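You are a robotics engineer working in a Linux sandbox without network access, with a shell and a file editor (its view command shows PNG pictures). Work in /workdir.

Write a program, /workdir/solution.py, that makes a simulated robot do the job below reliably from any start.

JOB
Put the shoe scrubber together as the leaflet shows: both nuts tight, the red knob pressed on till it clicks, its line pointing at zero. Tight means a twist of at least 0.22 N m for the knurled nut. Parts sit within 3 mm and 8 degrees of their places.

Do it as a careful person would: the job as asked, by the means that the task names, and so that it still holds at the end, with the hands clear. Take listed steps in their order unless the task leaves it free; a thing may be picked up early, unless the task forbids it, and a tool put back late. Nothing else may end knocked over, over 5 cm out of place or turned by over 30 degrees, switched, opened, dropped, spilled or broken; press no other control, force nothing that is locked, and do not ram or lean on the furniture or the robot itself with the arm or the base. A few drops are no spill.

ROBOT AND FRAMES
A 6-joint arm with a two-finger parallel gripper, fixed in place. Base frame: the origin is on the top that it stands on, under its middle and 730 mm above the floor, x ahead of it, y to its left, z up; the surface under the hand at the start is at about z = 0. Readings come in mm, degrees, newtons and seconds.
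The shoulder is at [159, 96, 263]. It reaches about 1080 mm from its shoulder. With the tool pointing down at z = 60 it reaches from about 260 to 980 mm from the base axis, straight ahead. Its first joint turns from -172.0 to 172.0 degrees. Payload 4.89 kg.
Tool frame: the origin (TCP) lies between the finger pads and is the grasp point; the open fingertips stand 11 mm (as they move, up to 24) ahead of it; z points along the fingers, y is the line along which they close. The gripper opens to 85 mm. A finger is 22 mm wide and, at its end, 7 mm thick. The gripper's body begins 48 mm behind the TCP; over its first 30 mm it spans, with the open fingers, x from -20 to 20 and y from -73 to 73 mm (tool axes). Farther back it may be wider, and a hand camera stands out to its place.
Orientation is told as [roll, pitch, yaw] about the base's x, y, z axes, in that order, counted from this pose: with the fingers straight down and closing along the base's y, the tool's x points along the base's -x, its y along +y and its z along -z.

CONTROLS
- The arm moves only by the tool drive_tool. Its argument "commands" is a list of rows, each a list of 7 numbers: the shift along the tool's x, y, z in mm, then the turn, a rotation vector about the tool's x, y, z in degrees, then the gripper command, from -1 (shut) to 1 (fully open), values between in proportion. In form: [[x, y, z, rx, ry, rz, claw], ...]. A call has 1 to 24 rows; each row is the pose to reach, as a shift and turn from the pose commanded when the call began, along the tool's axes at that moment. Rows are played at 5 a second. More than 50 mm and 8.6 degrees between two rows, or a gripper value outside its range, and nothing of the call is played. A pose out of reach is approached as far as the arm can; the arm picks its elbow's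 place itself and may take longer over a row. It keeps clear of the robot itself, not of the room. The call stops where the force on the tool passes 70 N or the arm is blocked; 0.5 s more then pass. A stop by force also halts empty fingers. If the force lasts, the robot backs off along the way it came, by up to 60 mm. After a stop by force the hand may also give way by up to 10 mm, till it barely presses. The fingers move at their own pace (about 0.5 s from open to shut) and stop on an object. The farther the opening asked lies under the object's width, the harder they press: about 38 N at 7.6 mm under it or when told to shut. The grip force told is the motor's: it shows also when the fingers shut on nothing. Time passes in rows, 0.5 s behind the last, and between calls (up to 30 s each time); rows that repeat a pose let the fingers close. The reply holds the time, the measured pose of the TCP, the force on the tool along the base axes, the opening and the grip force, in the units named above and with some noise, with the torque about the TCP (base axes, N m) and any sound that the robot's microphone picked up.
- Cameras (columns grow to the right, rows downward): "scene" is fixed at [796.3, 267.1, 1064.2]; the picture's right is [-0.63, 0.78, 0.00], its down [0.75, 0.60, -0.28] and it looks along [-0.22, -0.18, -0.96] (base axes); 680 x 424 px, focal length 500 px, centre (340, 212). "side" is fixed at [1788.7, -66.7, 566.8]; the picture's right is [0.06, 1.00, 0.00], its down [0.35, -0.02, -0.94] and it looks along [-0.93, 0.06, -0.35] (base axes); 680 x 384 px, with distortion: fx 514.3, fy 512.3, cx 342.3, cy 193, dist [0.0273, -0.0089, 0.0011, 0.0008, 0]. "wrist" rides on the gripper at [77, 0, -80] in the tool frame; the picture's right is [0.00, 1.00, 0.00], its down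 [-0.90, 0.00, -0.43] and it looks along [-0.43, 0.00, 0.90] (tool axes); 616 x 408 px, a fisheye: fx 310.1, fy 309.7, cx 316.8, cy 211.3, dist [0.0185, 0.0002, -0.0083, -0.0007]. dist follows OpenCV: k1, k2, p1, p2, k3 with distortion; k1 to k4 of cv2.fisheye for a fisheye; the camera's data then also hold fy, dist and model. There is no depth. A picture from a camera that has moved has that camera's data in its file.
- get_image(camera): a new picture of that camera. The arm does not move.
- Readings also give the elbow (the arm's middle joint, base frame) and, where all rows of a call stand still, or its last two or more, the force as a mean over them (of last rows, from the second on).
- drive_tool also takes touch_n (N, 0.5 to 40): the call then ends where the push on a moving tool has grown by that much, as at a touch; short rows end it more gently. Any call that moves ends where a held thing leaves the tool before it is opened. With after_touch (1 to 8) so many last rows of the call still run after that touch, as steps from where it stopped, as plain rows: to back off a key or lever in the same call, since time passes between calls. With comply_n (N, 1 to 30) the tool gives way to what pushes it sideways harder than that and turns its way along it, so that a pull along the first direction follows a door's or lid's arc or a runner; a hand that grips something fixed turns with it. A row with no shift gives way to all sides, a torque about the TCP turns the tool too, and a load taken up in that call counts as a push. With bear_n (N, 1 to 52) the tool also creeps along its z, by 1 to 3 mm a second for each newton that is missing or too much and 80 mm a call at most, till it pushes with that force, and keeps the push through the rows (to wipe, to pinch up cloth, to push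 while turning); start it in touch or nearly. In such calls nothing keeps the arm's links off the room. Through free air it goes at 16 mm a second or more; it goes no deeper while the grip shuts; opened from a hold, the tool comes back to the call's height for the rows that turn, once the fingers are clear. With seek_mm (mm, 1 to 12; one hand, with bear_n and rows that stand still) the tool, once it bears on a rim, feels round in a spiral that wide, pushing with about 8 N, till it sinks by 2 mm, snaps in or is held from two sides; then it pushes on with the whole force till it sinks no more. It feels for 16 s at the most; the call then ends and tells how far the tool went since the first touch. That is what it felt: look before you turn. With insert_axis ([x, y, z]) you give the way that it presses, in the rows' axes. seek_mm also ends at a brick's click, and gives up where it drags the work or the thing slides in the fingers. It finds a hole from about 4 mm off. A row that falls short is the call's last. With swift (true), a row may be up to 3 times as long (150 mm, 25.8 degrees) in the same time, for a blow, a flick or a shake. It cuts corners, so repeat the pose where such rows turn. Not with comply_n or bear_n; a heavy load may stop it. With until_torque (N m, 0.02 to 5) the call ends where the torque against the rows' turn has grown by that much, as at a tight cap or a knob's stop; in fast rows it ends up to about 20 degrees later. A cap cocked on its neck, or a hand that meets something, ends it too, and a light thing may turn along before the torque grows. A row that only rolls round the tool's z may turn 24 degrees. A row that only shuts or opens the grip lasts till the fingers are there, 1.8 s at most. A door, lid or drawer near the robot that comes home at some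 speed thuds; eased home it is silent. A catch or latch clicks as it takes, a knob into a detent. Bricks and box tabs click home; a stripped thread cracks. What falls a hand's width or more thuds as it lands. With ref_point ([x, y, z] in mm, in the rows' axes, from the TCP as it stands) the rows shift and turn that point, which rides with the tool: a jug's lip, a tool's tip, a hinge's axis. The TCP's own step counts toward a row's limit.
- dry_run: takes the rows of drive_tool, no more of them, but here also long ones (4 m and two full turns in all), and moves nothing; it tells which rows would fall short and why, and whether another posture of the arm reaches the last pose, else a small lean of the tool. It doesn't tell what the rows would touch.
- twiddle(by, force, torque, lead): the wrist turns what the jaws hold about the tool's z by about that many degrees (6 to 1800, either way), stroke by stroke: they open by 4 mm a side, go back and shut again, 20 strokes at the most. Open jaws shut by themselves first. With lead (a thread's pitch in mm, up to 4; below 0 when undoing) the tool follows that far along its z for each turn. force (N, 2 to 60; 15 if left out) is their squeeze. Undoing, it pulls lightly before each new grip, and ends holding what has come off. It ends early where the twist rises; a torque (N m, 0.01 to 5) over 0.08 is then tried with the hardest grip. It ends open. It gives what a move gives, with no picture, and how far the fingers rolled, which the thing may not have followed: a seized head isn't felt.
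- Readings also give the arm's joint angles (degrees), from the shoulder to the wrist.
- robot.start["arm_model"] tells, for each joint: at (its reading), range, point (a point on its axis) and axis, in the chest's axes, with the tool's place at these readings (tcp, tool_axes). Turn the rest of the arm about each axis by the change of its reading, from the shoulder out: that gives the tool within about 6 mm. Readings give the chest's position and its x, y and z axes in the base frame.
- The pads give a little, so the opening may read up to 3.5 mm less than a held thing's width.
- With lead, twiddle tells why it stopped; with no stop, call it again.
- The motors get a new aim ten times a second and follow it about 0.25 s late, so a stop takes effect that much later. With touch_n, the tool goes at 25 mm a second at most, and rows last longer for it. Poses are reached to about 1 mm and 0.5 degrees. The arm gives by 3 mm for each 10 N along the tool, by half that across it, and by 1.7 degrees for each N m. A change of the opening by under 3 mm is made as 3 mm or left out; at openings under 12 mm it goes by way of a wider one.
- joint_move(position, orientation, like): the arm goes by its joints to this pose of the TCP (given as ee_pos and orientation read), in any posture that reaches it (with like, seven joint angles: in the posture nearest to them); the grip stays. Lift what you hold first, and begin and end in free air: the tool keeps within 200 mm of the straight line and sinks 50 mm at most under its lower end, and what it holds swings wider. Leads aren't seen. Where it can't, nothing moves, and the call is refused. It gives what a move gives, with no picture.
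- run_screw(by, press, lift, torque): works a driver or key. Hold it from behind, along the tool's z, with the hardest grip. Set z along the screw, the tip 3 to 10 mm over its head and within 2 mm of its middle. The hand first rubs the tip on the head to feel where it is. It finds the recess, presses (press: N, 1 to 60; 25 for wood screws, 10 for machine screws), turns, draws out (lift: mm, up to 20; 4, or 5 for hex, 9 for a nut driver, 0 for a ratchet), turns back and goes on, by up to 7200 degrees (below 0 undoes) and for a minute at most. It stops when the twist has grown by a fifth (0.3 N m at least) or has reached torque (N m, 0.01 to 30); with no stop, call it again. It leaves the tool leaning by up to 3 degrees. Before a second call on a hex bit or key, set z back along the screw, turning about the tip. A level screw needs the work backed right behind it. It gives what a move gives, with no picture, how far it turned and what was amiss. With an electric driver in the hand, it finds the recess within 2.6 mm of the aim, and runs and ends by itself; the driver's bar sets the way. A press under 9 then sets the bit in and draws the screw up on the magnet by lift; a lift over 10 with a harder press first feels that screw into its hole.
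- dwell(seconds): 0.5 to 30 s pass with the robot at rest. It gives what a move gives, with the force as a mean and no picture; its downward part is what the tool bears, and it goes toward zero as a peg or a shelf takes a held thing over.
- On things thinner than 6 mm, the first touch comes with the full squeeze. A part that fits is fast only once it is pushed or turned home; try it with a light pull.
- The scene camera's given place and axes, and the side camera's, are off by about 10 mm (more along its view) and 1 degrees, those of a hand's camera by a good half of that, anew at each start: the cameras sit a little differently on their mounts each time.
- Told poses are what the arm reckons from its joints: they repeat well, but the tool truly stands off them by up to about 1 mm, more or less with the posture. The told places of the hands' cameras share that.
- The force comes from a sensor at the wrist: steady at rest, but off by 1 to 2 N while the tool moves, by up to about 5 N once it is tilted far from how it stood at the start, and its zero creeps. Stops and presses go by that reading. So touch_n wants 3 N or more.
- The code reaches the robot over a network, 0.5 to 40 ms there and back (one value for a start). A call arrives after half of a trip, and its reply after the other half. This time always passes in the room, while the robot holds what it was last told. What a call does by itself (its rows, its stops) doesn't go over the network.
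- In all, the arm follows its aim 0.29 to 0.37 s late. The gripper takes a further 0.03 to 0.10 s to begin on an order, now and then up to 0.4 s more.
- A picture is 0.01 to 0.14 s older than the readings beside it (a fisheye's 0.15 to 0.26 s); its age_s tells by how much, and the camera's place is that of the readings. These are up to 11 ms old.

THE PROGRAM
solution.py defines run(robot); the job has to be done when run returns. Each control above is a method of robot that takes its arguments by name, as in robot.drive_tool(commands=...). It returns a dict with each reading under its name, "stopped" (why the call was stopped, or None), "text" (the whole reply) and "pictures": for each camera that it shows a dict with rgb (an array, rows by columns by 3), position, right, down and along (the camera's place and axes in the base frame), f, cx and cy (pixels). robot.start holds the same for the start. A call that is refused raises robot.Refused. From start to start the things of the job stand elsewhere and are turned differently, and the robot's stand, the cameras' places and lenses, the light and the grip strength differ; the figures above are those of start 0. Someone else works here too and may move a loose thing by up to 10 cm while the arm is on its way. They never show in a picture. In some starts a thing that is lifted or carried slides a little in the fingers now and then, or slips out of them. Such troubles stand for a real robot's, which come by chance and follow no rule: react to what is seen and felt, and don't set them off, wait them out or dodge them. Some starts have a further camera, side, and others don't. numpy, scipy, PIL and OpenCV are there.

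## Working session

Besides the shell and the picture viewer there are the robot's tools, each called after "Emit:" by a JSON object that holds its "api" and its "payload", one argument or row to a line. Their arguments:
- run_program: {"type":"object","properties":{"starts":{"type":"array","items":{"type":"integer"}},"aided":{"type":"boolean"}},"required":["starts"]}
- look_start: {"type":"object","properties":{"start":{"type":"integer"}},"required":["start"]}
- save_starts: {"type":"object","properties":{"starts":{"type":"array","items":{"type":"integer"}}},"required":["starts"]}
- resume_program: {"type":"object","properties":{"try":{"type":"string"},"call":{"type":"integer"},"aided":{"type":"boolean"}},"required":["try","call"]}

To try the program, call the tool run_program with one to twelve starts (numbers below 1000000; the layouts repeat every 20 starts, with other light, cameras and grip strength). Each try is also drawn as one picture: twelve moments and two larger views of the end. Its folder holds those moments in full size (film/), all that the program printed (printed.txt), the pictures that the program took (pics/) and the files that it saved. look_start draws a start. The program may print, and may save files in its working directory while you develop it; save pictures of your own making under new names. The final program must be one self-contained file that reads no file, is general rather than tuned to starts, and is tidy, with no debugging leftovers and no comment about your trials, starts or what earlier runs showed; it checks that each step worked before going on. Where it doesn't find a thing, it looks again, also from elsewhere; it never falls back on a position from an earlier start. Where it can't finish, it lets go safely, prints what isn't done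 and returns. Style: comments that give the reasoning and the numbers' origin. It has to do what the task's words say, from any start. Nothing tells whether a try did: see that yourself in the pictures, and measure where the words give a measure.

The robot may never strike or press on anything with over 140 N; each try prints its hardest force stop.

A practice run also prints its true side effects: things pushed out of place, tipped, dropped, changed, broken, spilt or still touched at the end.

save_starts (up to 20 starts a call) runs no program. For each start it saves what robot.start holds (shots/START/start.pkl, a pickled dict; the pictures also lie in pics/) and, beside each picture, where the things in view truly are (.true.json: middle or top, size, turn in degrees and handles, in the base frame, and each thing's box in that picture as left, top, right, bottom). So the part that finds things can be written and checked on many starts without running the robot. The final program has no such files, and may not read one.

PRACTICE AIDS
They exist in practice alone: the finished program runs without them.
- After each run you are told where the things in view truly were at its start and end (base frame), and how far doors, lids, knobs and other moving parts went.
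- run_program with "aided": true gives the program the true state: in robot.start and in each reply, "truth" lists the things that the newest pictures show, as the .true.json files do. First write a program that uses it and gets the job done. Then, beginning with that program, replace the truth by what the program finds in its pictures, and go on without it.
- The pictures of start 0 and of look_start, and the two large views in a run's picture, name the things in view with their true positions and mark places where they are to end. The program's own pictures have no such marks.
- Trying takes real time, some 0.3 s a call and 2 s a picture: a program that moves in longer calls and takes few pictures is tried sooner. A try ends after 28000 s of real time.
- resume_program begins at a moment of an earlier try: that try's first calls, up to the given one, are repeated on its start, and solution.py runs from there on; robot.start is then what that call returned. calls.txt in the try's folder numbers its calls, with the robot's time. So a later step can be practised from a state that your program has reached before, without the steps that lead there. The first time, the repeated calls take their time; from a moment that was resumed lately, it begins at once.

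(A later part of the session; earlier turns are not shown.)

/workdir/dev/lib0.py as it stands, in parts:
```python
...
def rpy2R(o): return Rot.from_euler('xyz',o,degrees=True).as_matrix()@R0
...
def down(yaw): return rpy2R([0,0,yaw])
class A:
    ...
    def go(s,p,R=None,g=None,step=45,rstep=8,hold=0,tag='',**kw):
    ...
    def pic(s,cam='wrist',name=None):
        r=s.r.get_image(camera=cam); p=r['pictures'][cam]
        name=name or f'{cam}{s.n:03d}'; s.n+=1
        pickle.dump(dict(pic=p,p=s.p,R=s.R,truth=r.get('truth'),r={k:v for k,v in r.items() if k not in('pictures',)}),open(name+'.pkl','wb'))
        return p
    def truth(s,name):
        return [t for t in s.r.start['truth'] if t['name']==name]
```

```bash
cd /workdir; ls -R runs/002_start9 | head -60; cut -c1-330 runs/002_start9/printed.txt | head -40; cat runs/002_start9/calls.txt | cut -c1-200 | head
```

```text
runs/002_start9:
calls.txt
film
film.png
pics
printed.txt
solution.py
wrist000.pkl
wrist001.pkl
wrist002.pkl
wrist003.pkl
wrist004.pkl
wrist005.pkl

runs/002_start9/film:
00_0s.png
01_0s.png
02_5s.png
03_5s.png
04_5s.png
05_11s.png
06_11s.png
07_14s.png
08_14s.png
09_14s.png
10_14s.png
11_14s.png

runs/002_start9/pics:
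000_scene.json
000_scene.png
000_side.json
000_side.png
000_wrist.json
000_wrist.png
003_wrist.json
003_wrist.png
006_wrist.json
006_wrist.png
008_wrist.json
008_wrist.png
010_wrist.json
010_wrist.png
013_wrist.json
013_wrist.png
015_wrist.json
015_wrist.png
017_scene.json
017_scene.png
/workdir/runs/002_start9 ['.link', 'solution.py', 'printed.txt', 'pics'] True
<class 'list'> [{'name': 'scrubber base', 'centre': [337.0, 43.0, 82.0], 'size': [320.0, 170.0, 164.0], 'yaw': 96.0, 'tilt': 0, 'foot_top_z': [0.0, 164.0]}, {'name': 'seal collar', 'centre': [328.0, -210.0, 11.0], 'size': [50.0, 50.0, 14.0], 'yaw': -89.0, 'tilt': 0, 'foot_top_z': [4.0, 18.0]}, {'name': 'blue brush disc', 'centre
 t 1.3 [431.2, 51.5, 330.1] [0.2, 0.0, 0.1] F [-0.1, -0.3, -0.4] T [0.03, -0.01, -0.02] w 85.2 0.0 J [-13.2, -17.9, 0.0, 122.0, 104.1, 89.8, -13.3] stop None pics []
time: 1.3
ee_pos: [431.2, 51.5, 330.1]
orientation: [0.2, 0.0, 0.1]
force: [-0.1, -0.3, -0.4]
mean force: [-0.12, -0.1, 0.25]
wrist_torque: [0.03, -0.01, -0.02]
width: 85.2
finger_force: 0.0
joint angles: [-13.2, -17.9, 0.0, 122.0, 104.1, 89.8, -13.3]
elbow: [-66.1, 37.2, 667.0]
joints allow a turn about the tool's z of: [180.0, -160.0]
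chest position: [-0.1, -0.1, 263.1]
chest axes: [[1.0, 0.0, 0.0], [0.0, 1.0, 0.0], [0.0, 0.0, 1.0]]
dict_keys(['stopped', 'text', 'time', 'ee_pos', 'orientation', 'force', 'mean force', 'wrist_torque', 'width', 'finger_force', 'joint angles', 'elbow', "joints allow a turn about the tool's z of", 'chest position', 'chest axes', 'truth', 'pictures'])
 t 3.3 [509.8, -119.8, 300.0] [0.0, -25.0, 8.0] F [1.1, 0.3, -1.0] T [-0.03, 0.05, -0.01] w 85.2 0.0 J [-42.0, -12.4, 0.0, 131.0, 135.2, 71.1, -47.2] stop None pics []
 t 5.0 [470.2, -120.1, 210.2] [0.0, -25.0, 7.9] F [1.1, 0.2, -0.8] T [0.0, 0.07, 0.01] w 85.2 0.1 J [-46.9, -8.4, 0.0, 144.0, 150.6, 69.8, -52.2] stop None pics []
 t 6.9 [509.6, -9.8, 300.4] [0.0, -24.9, 8.0] F [1.2, -0.1, -1.8] T [0.02, 0.01, 0.02] w 85.2 0.0 J [-26.5, -15.6, 0.0, 134.3, 139.7, 76.2, -31.9] stop None pics []
 t 8.6 [470.5, -9.4, 210.4] [0.0, -25.0, 8.0] F [1.3, 0.1, -1.5] T [0.0, 0.05, 0.01] w 85.2 0.0 J [-30.0, -11.4, 0.0, 147.9, 156.6, 74.9, -35.3] stop None pics []
 t 10.5 [510.0, 100.5, 300.1] [0.0, -24.9, 7.9] F [1.4, -0.2, -1.2] T [0.03, 0.07, 0.01] w 85.2 0.0 J [-8.0, -13.0, 0.0, 133.4, 144.4, 83.3, -14.5] stop None pics []
 t 12.2 [469.8, 100.6, 210.6] [0.0, -24.9, 8.0] F [1.5, 0.3, -0.9] T [-0.04, 0.12, 0.0] w 85.2 0.1 J [-9.1, -7.9, 0.0, 146.6, 162.6, 82.9, -15.5] stop None pics []
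 t 14.1 [430.4, 51.3, 350.1] [0.2, -0.1, 0.2] F [0.1, 0.6, 0.0] T [-0.08, 0.02, -0.02] w 85.2 0.1 J [-13.3, -18.7, 0.0, 119.5, 100.8, 89.8, -13.5] stop None pics []
taken dict_keys(['stopped', 'text', 'taken', 'truth', 'pictures'])
{'stopped': None, 'text': 'would fall short: row 2 (row 2: joint 3 at its end (1 is at the shoulder); short by 377.0 mm and 0.0 degrees; no clear posture reaches the last pose from here)', 'would fall short': 'row 2 (row 2: joint 3 at its end (1 is at the shoulder); short by 377.0 mm and 0.0 degrees; no clear posture reaches the
1 1.3 s drive_tool
2 3.3 s drive_tool
3 3.4 s get_image
4 5.0 s drive_tool
5 5.0 s get_image
6 6.9 s drive_tool
7 7.0 s get_image
8 8.6 s drive_tool
9 8.7 s get_image
10 10.5 s drive_tool
```

```bash
cd /workdir; python3 -c "
import cv2,numpy as np
ims=[cv2.imread(f'runs/002_start9/pics/{i:03d}_wrist.png') for i in (3,6,8,10,13,15)]
cv2.imwrite(f'tmp/a.png',np.vstack([np.hstack(ims[j:j+2]) for j in (0,2,4)]))
"
```

```text
(no output)
```

View /workdir/tmp/a.png

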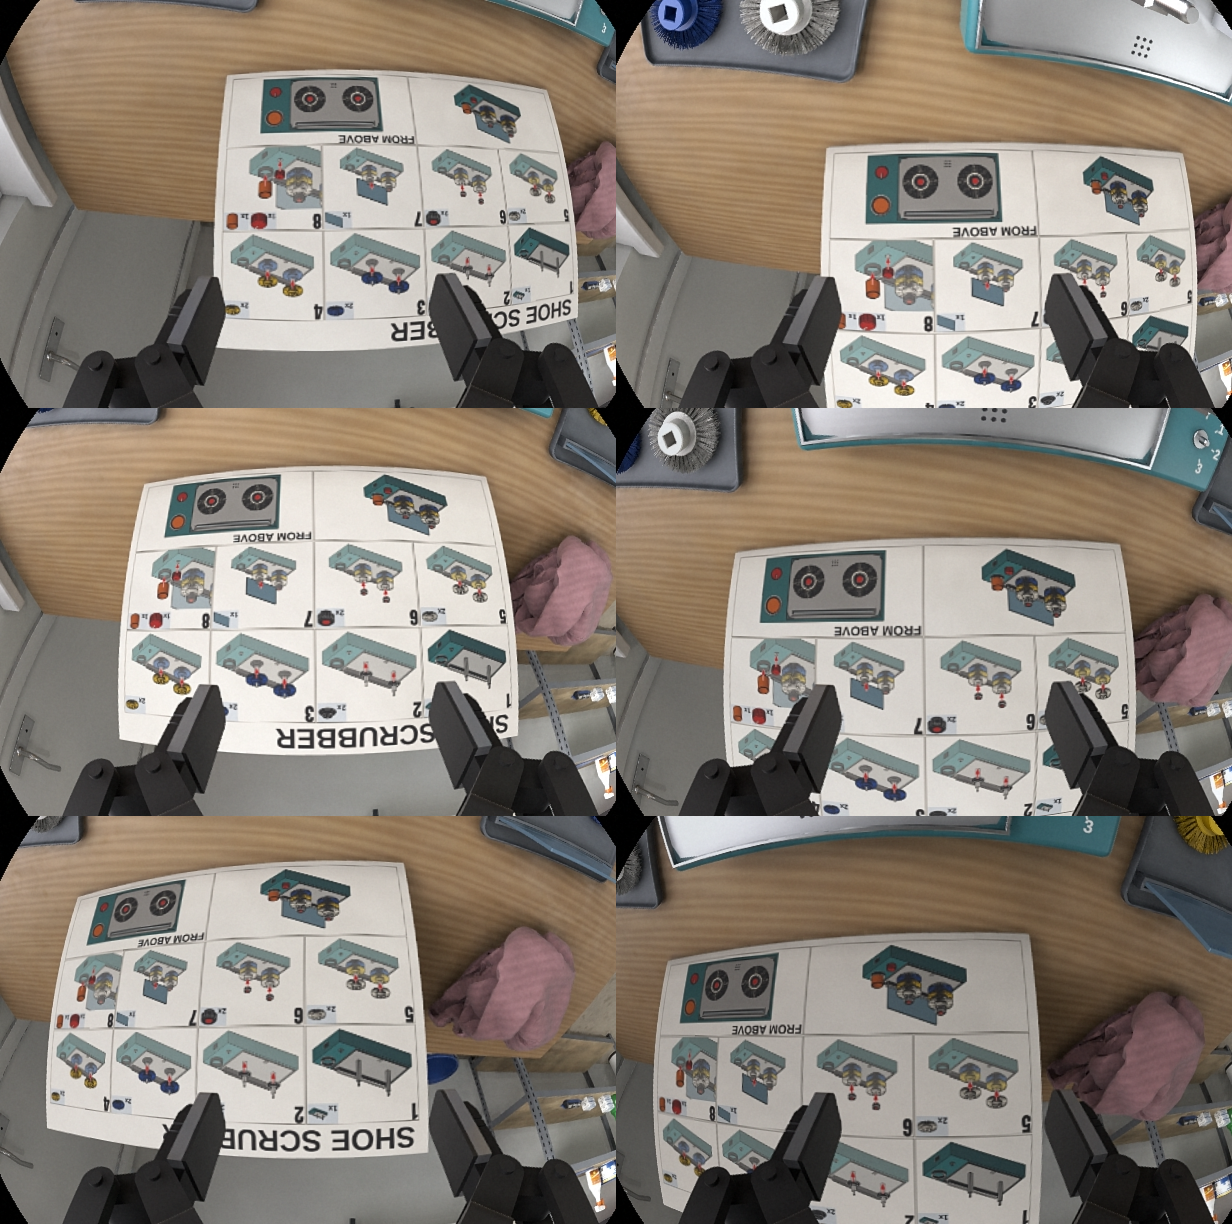

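```bash
cd /workdir; cat > dev/ex1.py <<'E'
def run(robot):
    a=A(robot)
    a.go([431,51,330],hold=2)
    yaw=8
    c=np.array([633,-1,133.]); u=np.array([np.cos(np.radians(98)),np.sin(np.radians(98)),0]); n=np.array([np.cos(np.radians(8)),np.sin(np.radians(8)),0])
    for du in(-130,0,130):
        for (dn,z) in((-30,255),(-85,170)):
            R=rpy2R([0,-30,yaw])
            a.go(c*[1,1,0]+u*du+n*dn+[0,0,z],R,hold=2)
            a.pic()
    a.go([480,51,300],down(0),hold=2)
    # base
    for p in ([345,-50,260],[345,30,260],[360,170,200],[360,170,130],[360,170,230]):
        a.go(p,down(0),hold=2); a.pic()
    for p in ([350,-210,230],[350,-210,100],[350,-290,100],[260,-330,100],[420,-300,110],[350,-290,230],[350,-290,260],[330,340,260],[330,340,110],[330,340,200],[440,380,220]):
        a.go(p,down(0),hold=2); 
        if p[2]<230: a.pic()
E
cat dev/lib0.py dev/ex1.py > solution.py
```

```text
(no output)
```

Emit:
{"api": "run_program", "payload": {
  "starts": [9]
}}

```text
start 9: the program ran to its end; ended at 45 s after 42 calls; force stops 0; side effects: none; picture: runs/003_start9/film.png
truly, at the start (base frame, mm): scrubber base middle [337.0, 43.0, 82.0], turned 96.0 degrees; seal collar middle [328.0, -210.0, 11.0], turned -89.0 degrees; blue brush disc middle [321.0, 429.0, 17.0], turned -74.0 degrees; yellow brush disc middle [226.0, 316.0, 17.0], turned -94.0 degrees; white brush disc middle [420.0, -241.0, 17.0], turned -79.0 degrees; seal collar middle [254.0, -198.0, 11.0], turned -114.0 degrees; blue brush disc middle [404.0, -346.0, 17.0], turned -114.0 degrees; yellow brush disc middle [328.0, 323.0, 17.0], turned -81.0 degrees; white brush disc middle [219.0, 422.0, 17.0], turned -108.0 degrees; splash guard middle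 [416.0, 382.0, 59.0], turned -86.0 degrees; soap cup middle [306.0, -351.0, 27.0], turned -99.0 degrees; knurled nut middle [317.0, -281.0, 15.0], turned -99.0 degrees; knurled nut middle [221.0, -277.0, 15.0], turned -130.0 degrees; speed knob middle [230.0, -353.0, 14.0], turned -164.0 degrees; shoe scrubber leaflet middle [633.0, -1.0, 133.0], turned -82.0 degrees
truly, at the end (base frame, mm): scrubber base middle [337.0, 43.0, 82.0], turned 96.0 degrees; seal collar middle [328.0, -210.0, 11.0], turned -89.0 degrees; blue brush disc middle [321.0, 429.0, 17.0], turned -74.0 degrees; yellow brush disc middle [226.0, 316.0, 17.0], turned -94.0 degrees; white brush disc middle [420.0, -241.0, 17.0], turned -79.0 degrees; seal collar middle [254.0, -198.0, 11.0], turned -114.0 degrees; blue brush disc middle [404.0, -346.0, 17.0], turned -114.0 degrees; yellow brush disc middle [328.0, 323.0, 17.0], turned -81.0 degrees; white brush disc middle [219.0, 422.0, 17.0], turned -108.0 degrees; splash guard middle [416.0, 382.0, 59.0], turned -86.0 degrees; soap cup middle [306.0, -351.0, 27.0], turned -99.0 degrees; knurled nut middle [317.0, -281.0, 15.0], turned -99.0 degrees; knurled nut middle [221.0, -277.0, 15.0], turned -130.0 degrees; speed knob middle [230.0, -353.0, 14.0], turned -164.0 degrees; dark brush tray middle [304.0, 374.0, 9.0], turned -86.0 degrees; pink t-shirt middle [649.0, 413.0, 46.0], its own corners (two of the hem, then the upper outer ends) [[747.0, 371.0, 2.0], [715.0, 390.0, 2.0], [746.0, 453.0, 31.0], [744.0, 439.0, 4.0]], the middle of its top edge [590.0, 435.0, 79.0], 12% lying open
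90.0, -37.4] stop None pics []
 t 17.9 [344.8, 29.8, 259.6] [-0.1, -0.2, -0.1] F [0.0, -0.4, 0.6] T [0.06, -0.01, -0.02] w 85.2 0.0 J [-21.9, -31.0, 0.0, 139.8, 109.0, 90.1, -21.8] stop None pics []
 t 19.8 [359.6, 170.0, 200.1] [-0.1, -0.1, -0.1] F [0.7, -0.5, 0.3] T [0.07, 0.1, 0.0] w 85.2 0.0 J [6.8, -13.2, 0.0, 140.0, 126.9, 90.1, 6.9] stop None pics []
 t 21.3 [359.5, 170.0, 129.5] [-0.1, -0.1, -0.1] F [-0.2, -0.4, 0.8] T [0.06, -0.02, 0.01] w 85.2 0.0 J [6.8, -1.9, 0.0, 145.7, 143.9, 90.1, 6.9] stop None pics []
 t 23.0 [360.0, 170.0, 230.2] [-0.1, -0.1, -0.1] F [-0.2, -0.5, -0.2] T [0.07, -0.02, -0.01] w 85.2 0.2 J [6.8, -16.5, 0.0, 136.9, 120.5, 90.1, 6.9] stop None pics []
 t 25.9 [350.2, -210.0, 229.8] [0.0, -0.2, 0.0] F [0.3, 0.1, 0.2] T [-0.02, 0.04, -0.01] w 85.2 0.1 J [-58.0, -14.1, 0.0, 135.4, 121.4, 89.8, -58.0] stop None pics []
 t 27.5 [350.3, -209.7, 99.7] [0.0, -0.2, 0.0] F [-0.2, -0.1, 0.1] T [0.03, -0.01, 0.0] w 85.2 0.1 J [-57.9, 5.9, 0.0, 145.5, 151.4, 89.9, -57.9] stop None pics []
 t 29.0 [350.7, -289.8, 99.9] [0.0, -0.2, 0.0] F [0.3, 0.2, 0.3] T [-0.03, 0.05, 0.0] w 85.2 0.0 J [-64.0, 11.9, 0.0, 137.5, 149.4, 89.8, -64.0] stop None pics []
 t 30.7 [260.4, -329.9, 99.7] [-0.1, -0.2, 0.0] F [0.3, 0.1, -0.2] T [-0.01, 0.04, -0.02] w 85.2 0.1 J [-79.1, 9.2, 0.0, 141.3, 150.6, 89.8, -79.1] stop None pics []
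 t 32.6 [420.5, -299.6, 109.6] [0.0, -0.2, 0.0] F [-0.1, 0.0, 0.2] T [0.01, -0.01, 0.0] w 85.2 0.1 J [-56.4, 16.5, 0.0, 128.0, 144.6, 89.9, -56.4] stop None pics []
 t 34.5 [350.2, -289.5, 229.5] [0.0, -0.2, 0.0] F [0.3, -0.4, -0.1] T [0.07, 0.06, -0.02] w 85.2 0.0 J [-64.1, -5.6, 0.0, 128.8, 123.3, 89.8, -64.1] stop None pics []
 t 35.8 [350.4, -289.4, 260.0] [0.0, -0.2, 0.0] F [-0.1, -0.4, -0.3] T [0.06, 0.0, -0.02] w 85.2 0.1 J [-64.1, -8.2, 0.0, 125.8, 117.8, 89.8, -64.1] stop None pics []
 t 39.8 [329.6, 340.2, 259.8] [0.0, 0.1, 0.0] F [0.0, -0.6, 0.2] T [0.09, 0.01, -0.01] w 85.2 0.0 J [33.6, -4.4, 0.0, 122.5, 118.0, 89.9, 33.6] stop None pics []
 t 41.7 [329.6, 339.8, 110.0] [0.0, 0.1, 0.0] F [0.4, 0.2, 1.0] T [-0.02, 0.06, -0.01] w 85.2 0.1 J [33.6, 12.8, 0.0, 133.3, 146.0, 89.9, 33.6] stop None pics []
 t 43.2 [329.9, 340.2, 199.7] [0.0, 0.1, 0.0] F [0.4, -0.3, -0.4] T [0.04, 0.06, -0.02] w 85.2 0.1 J [33.6, 1.1, 0.0, 127.8, 128.9, 89.9, 33.6] stop None pics []
 t 44.9 [439.7, 380.0, 219.4] [0.0, 0.1, 0.0] F [-0.2, -0.9, 0.5] T [0.12, -0.04, -0.02] w 85.2 0.1 J [30.5, 12.7, 0.0, 110.8, 123.4, 89.9, 30.6] stop None pics []
```

```bash
cd /workdir; cat > dev/mont.py <<'E'
import sys,cv2,numpy as np,glob
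# usage: mont.py out cols scale files...
def mont(ims,cols,out,scale=1):
    h=max(i.shape[0] for i in ims); w=max(i.shape[1] for i in ims)
    ims=[np.pad(i,((0,h-i.shape[0]),(0,w-i.shape[1]),(0,0))) for i in ims]
    while len(ims)%cols: ims.append(np.zeros_like(ims[0]))
    m=np.vstack([np.hstack(ims[j:j+cols]) for j in range(0,len(ims),cols)])
    if scale!=1: m=cv2.resize(m,None,fx=scale,fy=scale,interpolation=cv2.INTER_CUBIC if scale>1 else cv2.INTER_AREA)
    cv2.imwrite(out,m)
if __name__=='__main__':
    mont([cv2.imread(f) for f in sys.argv[4:]],int(sys.argv[2]),sys.argv[1],float(sys.argv[3]))
E
ls runs/003_start9/pics/*wrist.png; python3 -c "
import sys; sys.path.insert(0,'dev')
from mont import *
fs=sorted(glob.glob('runs/003_start9/pics/*wrist.png'))[1:]
mont([cv2.imread(f)[::-1,::-1] for f in fs[:6]],2,'tmp/a.png',1.25)
mont([cv2.imread(f) for f in fs[6:11]+fs[11:12]],2,'tmp/b.png',1.25)
mont([cv2.imread(f) for f in fs[12:]],2,'tmp/c.png',1.25)
"
```

```text
runs/003_start9/pics/000_wrist.png
runs/003_start9/pics/003_wrist.png
runs/003_start9/pics/006_wrist.png
runs/003_start9/pics/008_wrist.png
runs/003_start9/pics/010_wrist.png
runs/003_start9/pics/013_wrist.png
runs/003_start9/pics/015_wrist.png
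runs/003_start9/pics/019_wrist.png
runs/003_start9/pics/021_wrist.png
runs/003_start9/pics/023_wrist.png
runs/003_start9/pics/025_wrist.png
runs/003_start9/pics/028_wrist.png
runs/003_start9/pics/031_wrist.png
runs/003_start9/pics/034_wrist.png
runs/003_start9/pics/036_wrist.png
runs/003_start9/pics/038_wrist.png
runs/003_start9/pics/045_wrist.png
runs/003_start9/pics/047_wrist.png
runs/003_start9/pics/050_wrist.png
```

View /workdir/tmp/a.png

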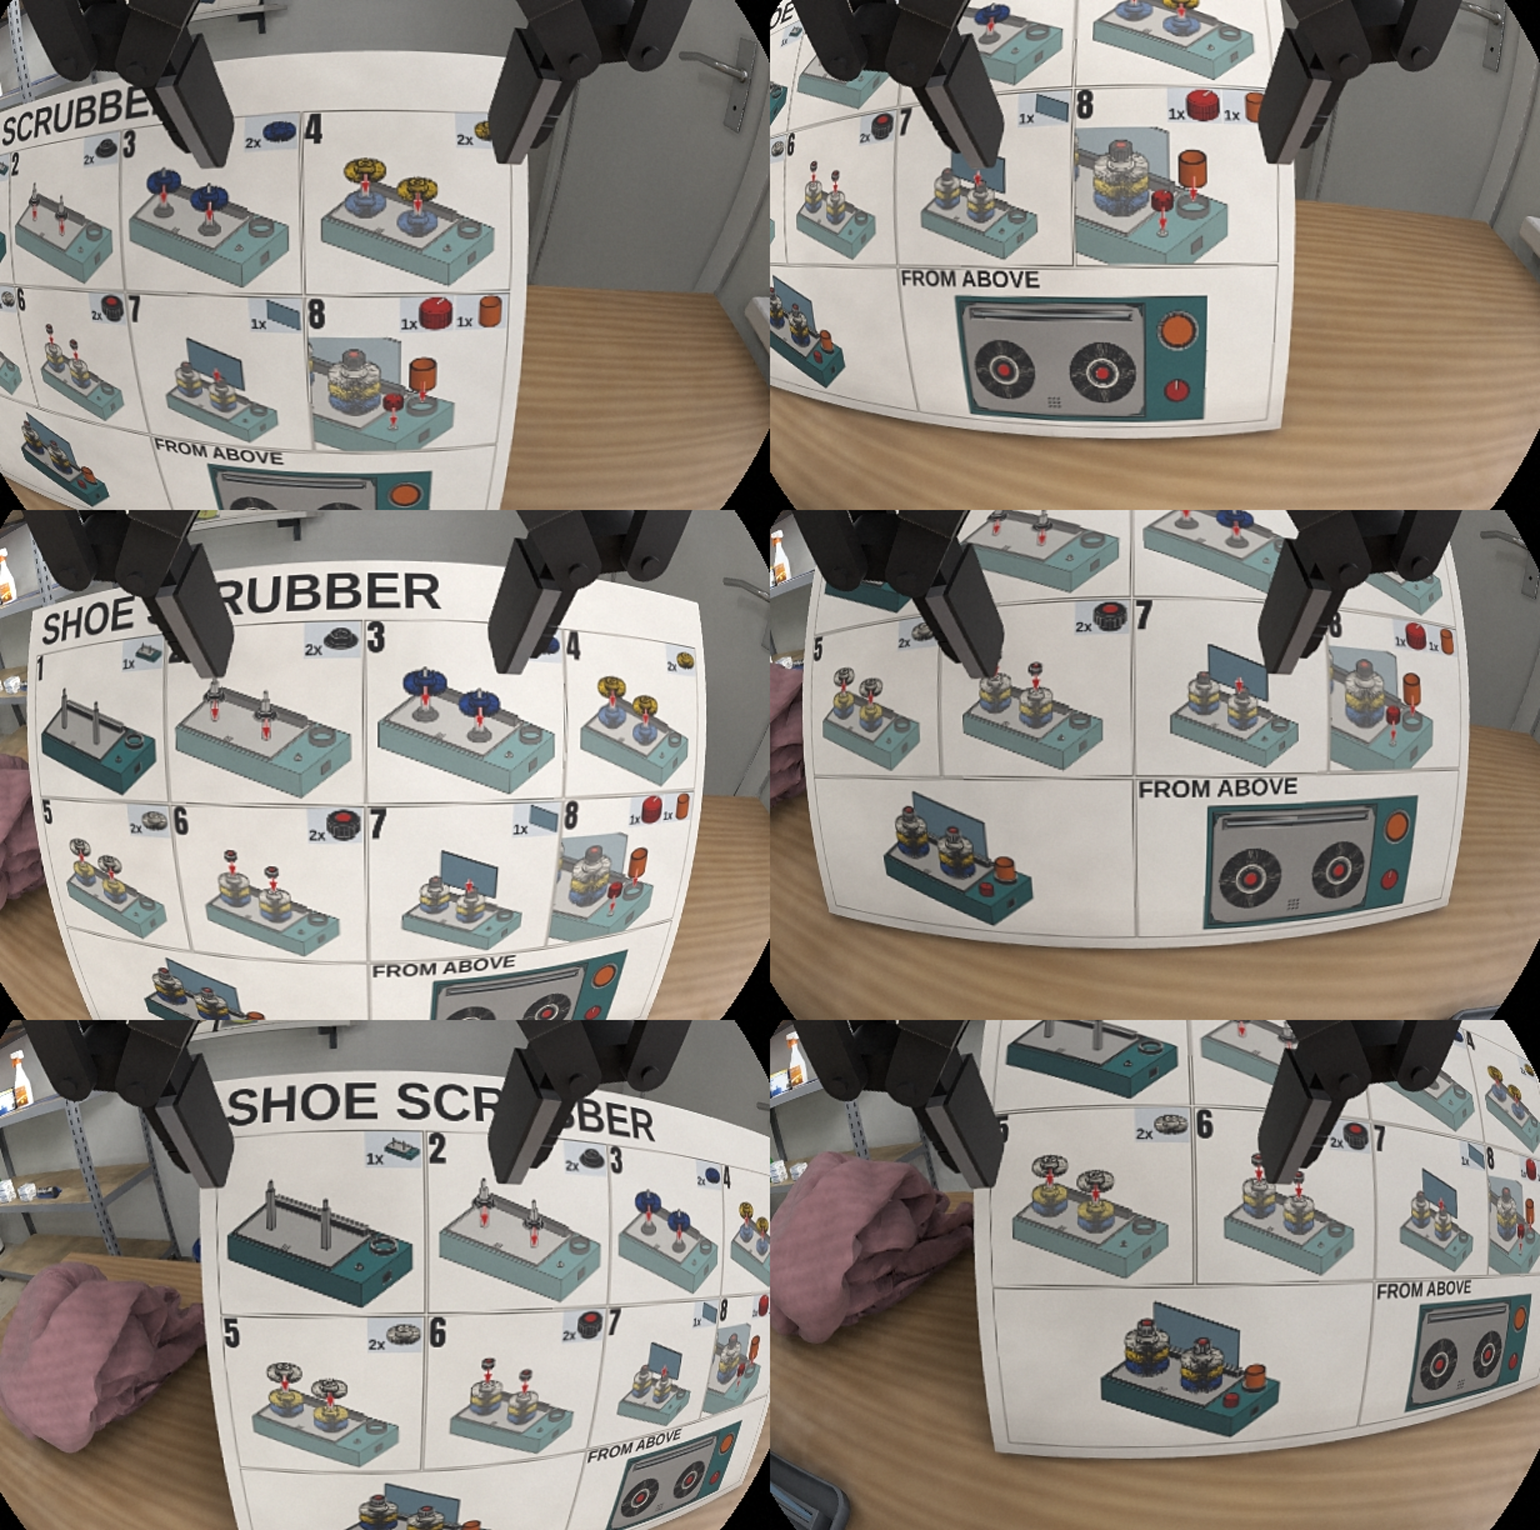

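View /workdir/tmp/b.png

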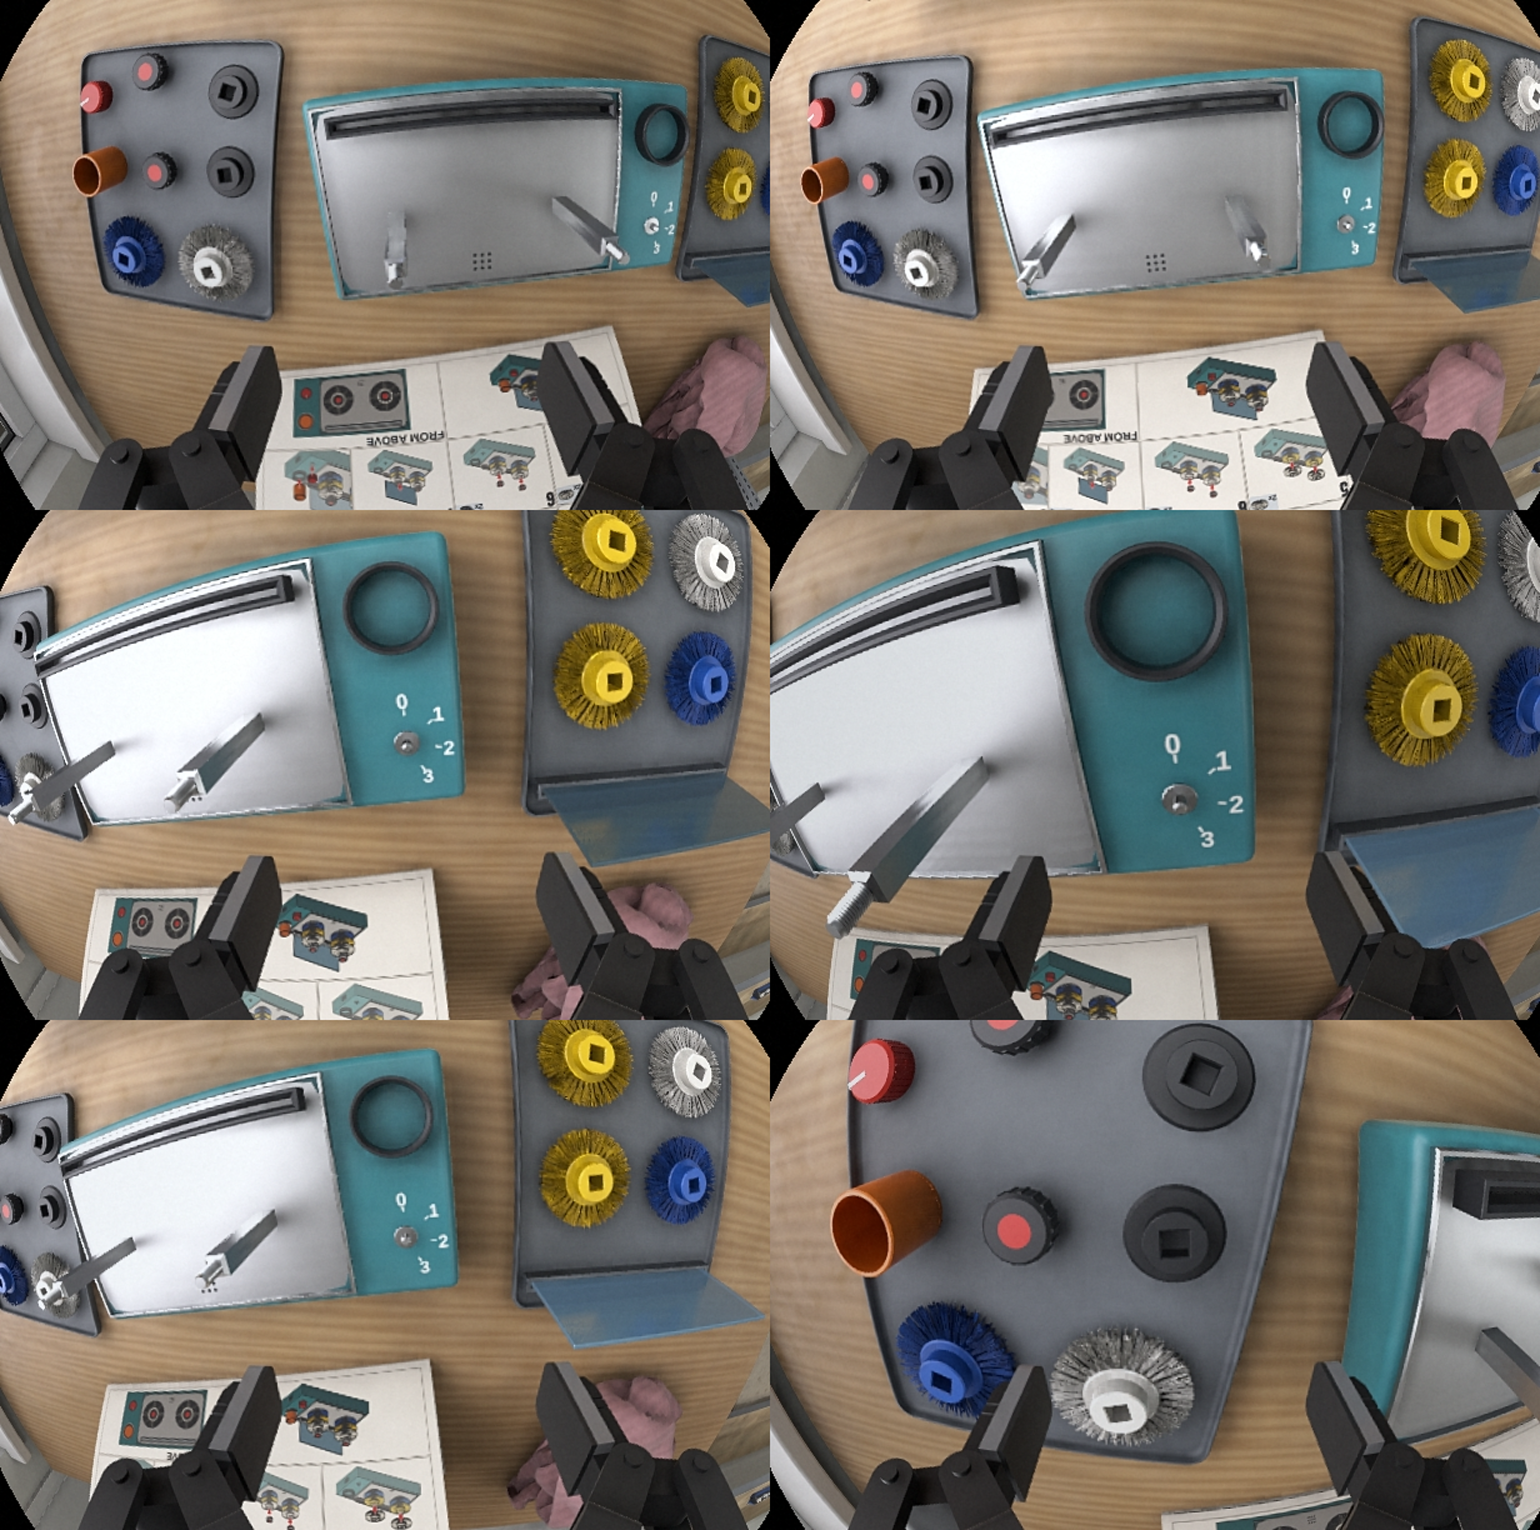

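View /workdir/tmp/c.png

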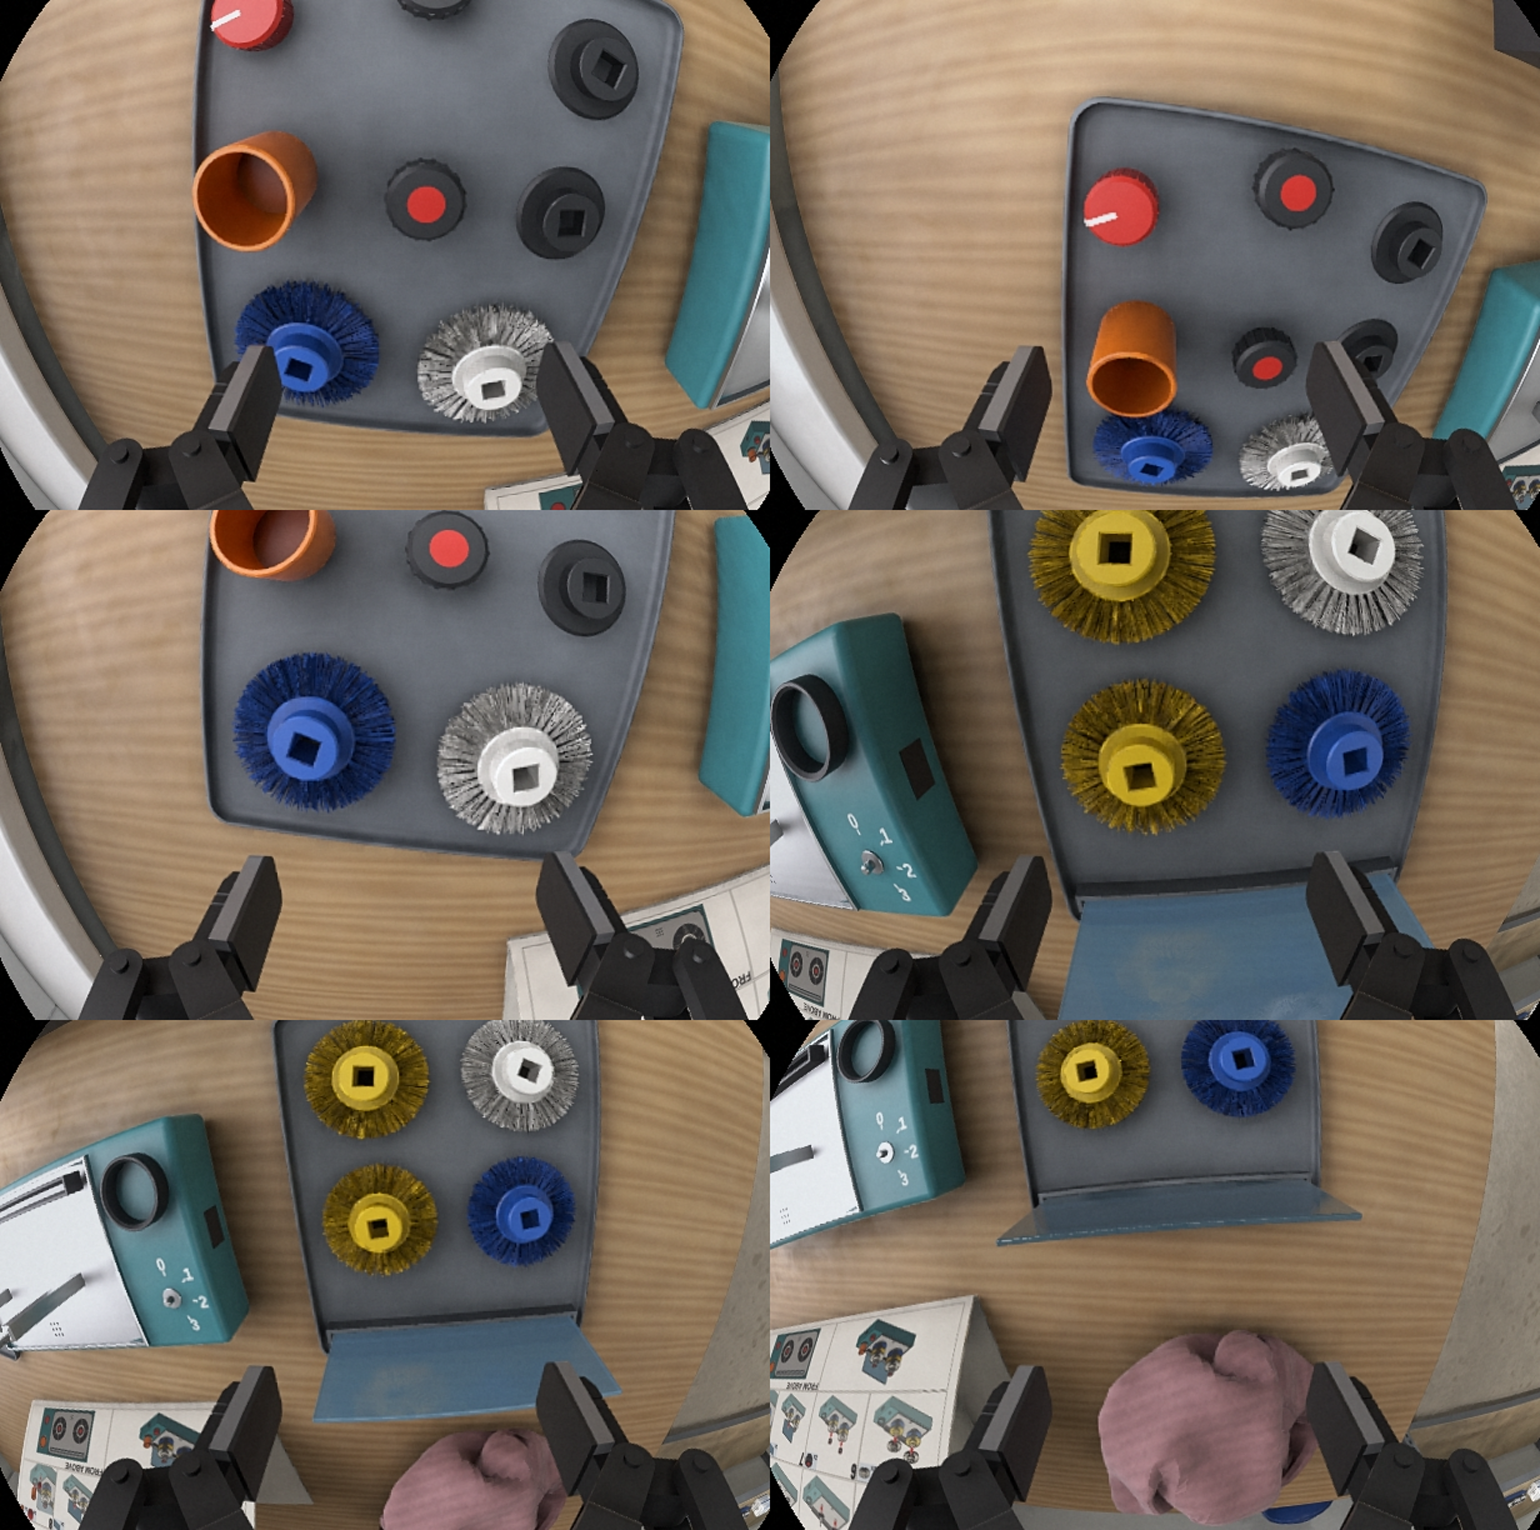

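```bash
cd /workdir
cat > dev/ex1.py <<'E'
def look(a,target,dist,az,tilt,px=0):
    # camera axis through target; tool yaw az; tool pitched by tilt
    R=rpy2R([0,0,az])@Rot.from_euler('y',tilt,degrees=True).as_matrix()
    ax=R@np.array([-np.sin(np.radians(25.4+px)),0,np.cos(np.radians(25.4+px))])
    p=np.array(target)-ax*dist-R@np.array([77,0,-80.])
    return p,R
def run(robot):
    a=A(robot)
    b=a.truth('scrubber base')[0]; c=np.array(b['centre'])*[1,1,0]; y=np.radians(b['yaw'])
    ex=np.array([np.cos(y),np.sin(y),0]); ey=np.array([-np.sin(y),np.cos(y),0]); ez=np.array([0,0,1.])
    j1=np.degrees(np.arctan2(c[1],c[0]-60))-12
    a.go([a.p[0],a.p[1],340],hold=0)
    a.go(c+[0,0,330],down(j1),hold=2)
    for d in(0,-70,-140,70,140,0):
        a.go(c+[0,0,300],down(j1+d),hold=2); a.pic()
    for d in(0,-90,90):
        a.go(c+[0,0,215],down(j1+d),hold=2); a.pic()
    for (u,v) in((-100,0),(100,0),(0,60)):
        a.go(c+u*ex+v*ey+[0,0,215],down(j1),hold=2); a.pic()
    for (u,v) in((-100,-15),(20,-15)):
        for d in (-120,-40,40,120):
            p,R=look(a,c+u*ex+v*ey+150*ez,150,j1+d,0)
            p[2]=max(p[2],195)
            a.go(p,R,hold=2); a.pic()
    for d,t in((0,20),(0,-15),(90,20),(-90,20)):
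        R=rpy2R([0,0,j1+d])@Rot.from_euler('y',t,degrees=True).as_matrix()
        a.go(c+[0,0,260],R,hold=2); a.pic()
    # knob shaft, from outside the base
    k=c+125*ex-40*ey+62*ez
    for d in (180,135,90):
        az=(b['yaw']+d-j1+180)%360-180
        az=np.clip(az,-160,160)+j1
        a.go(k+[0,0,190],down(az))
        a.go(k+[0,0,50],down(az),g=-0.3,hold=3); a.pic()
        a.go(k+[0,0,190],down(az))
E
cat dev/lib0.py dev/ex1.py > solution.py
```

```text
(no output)
```

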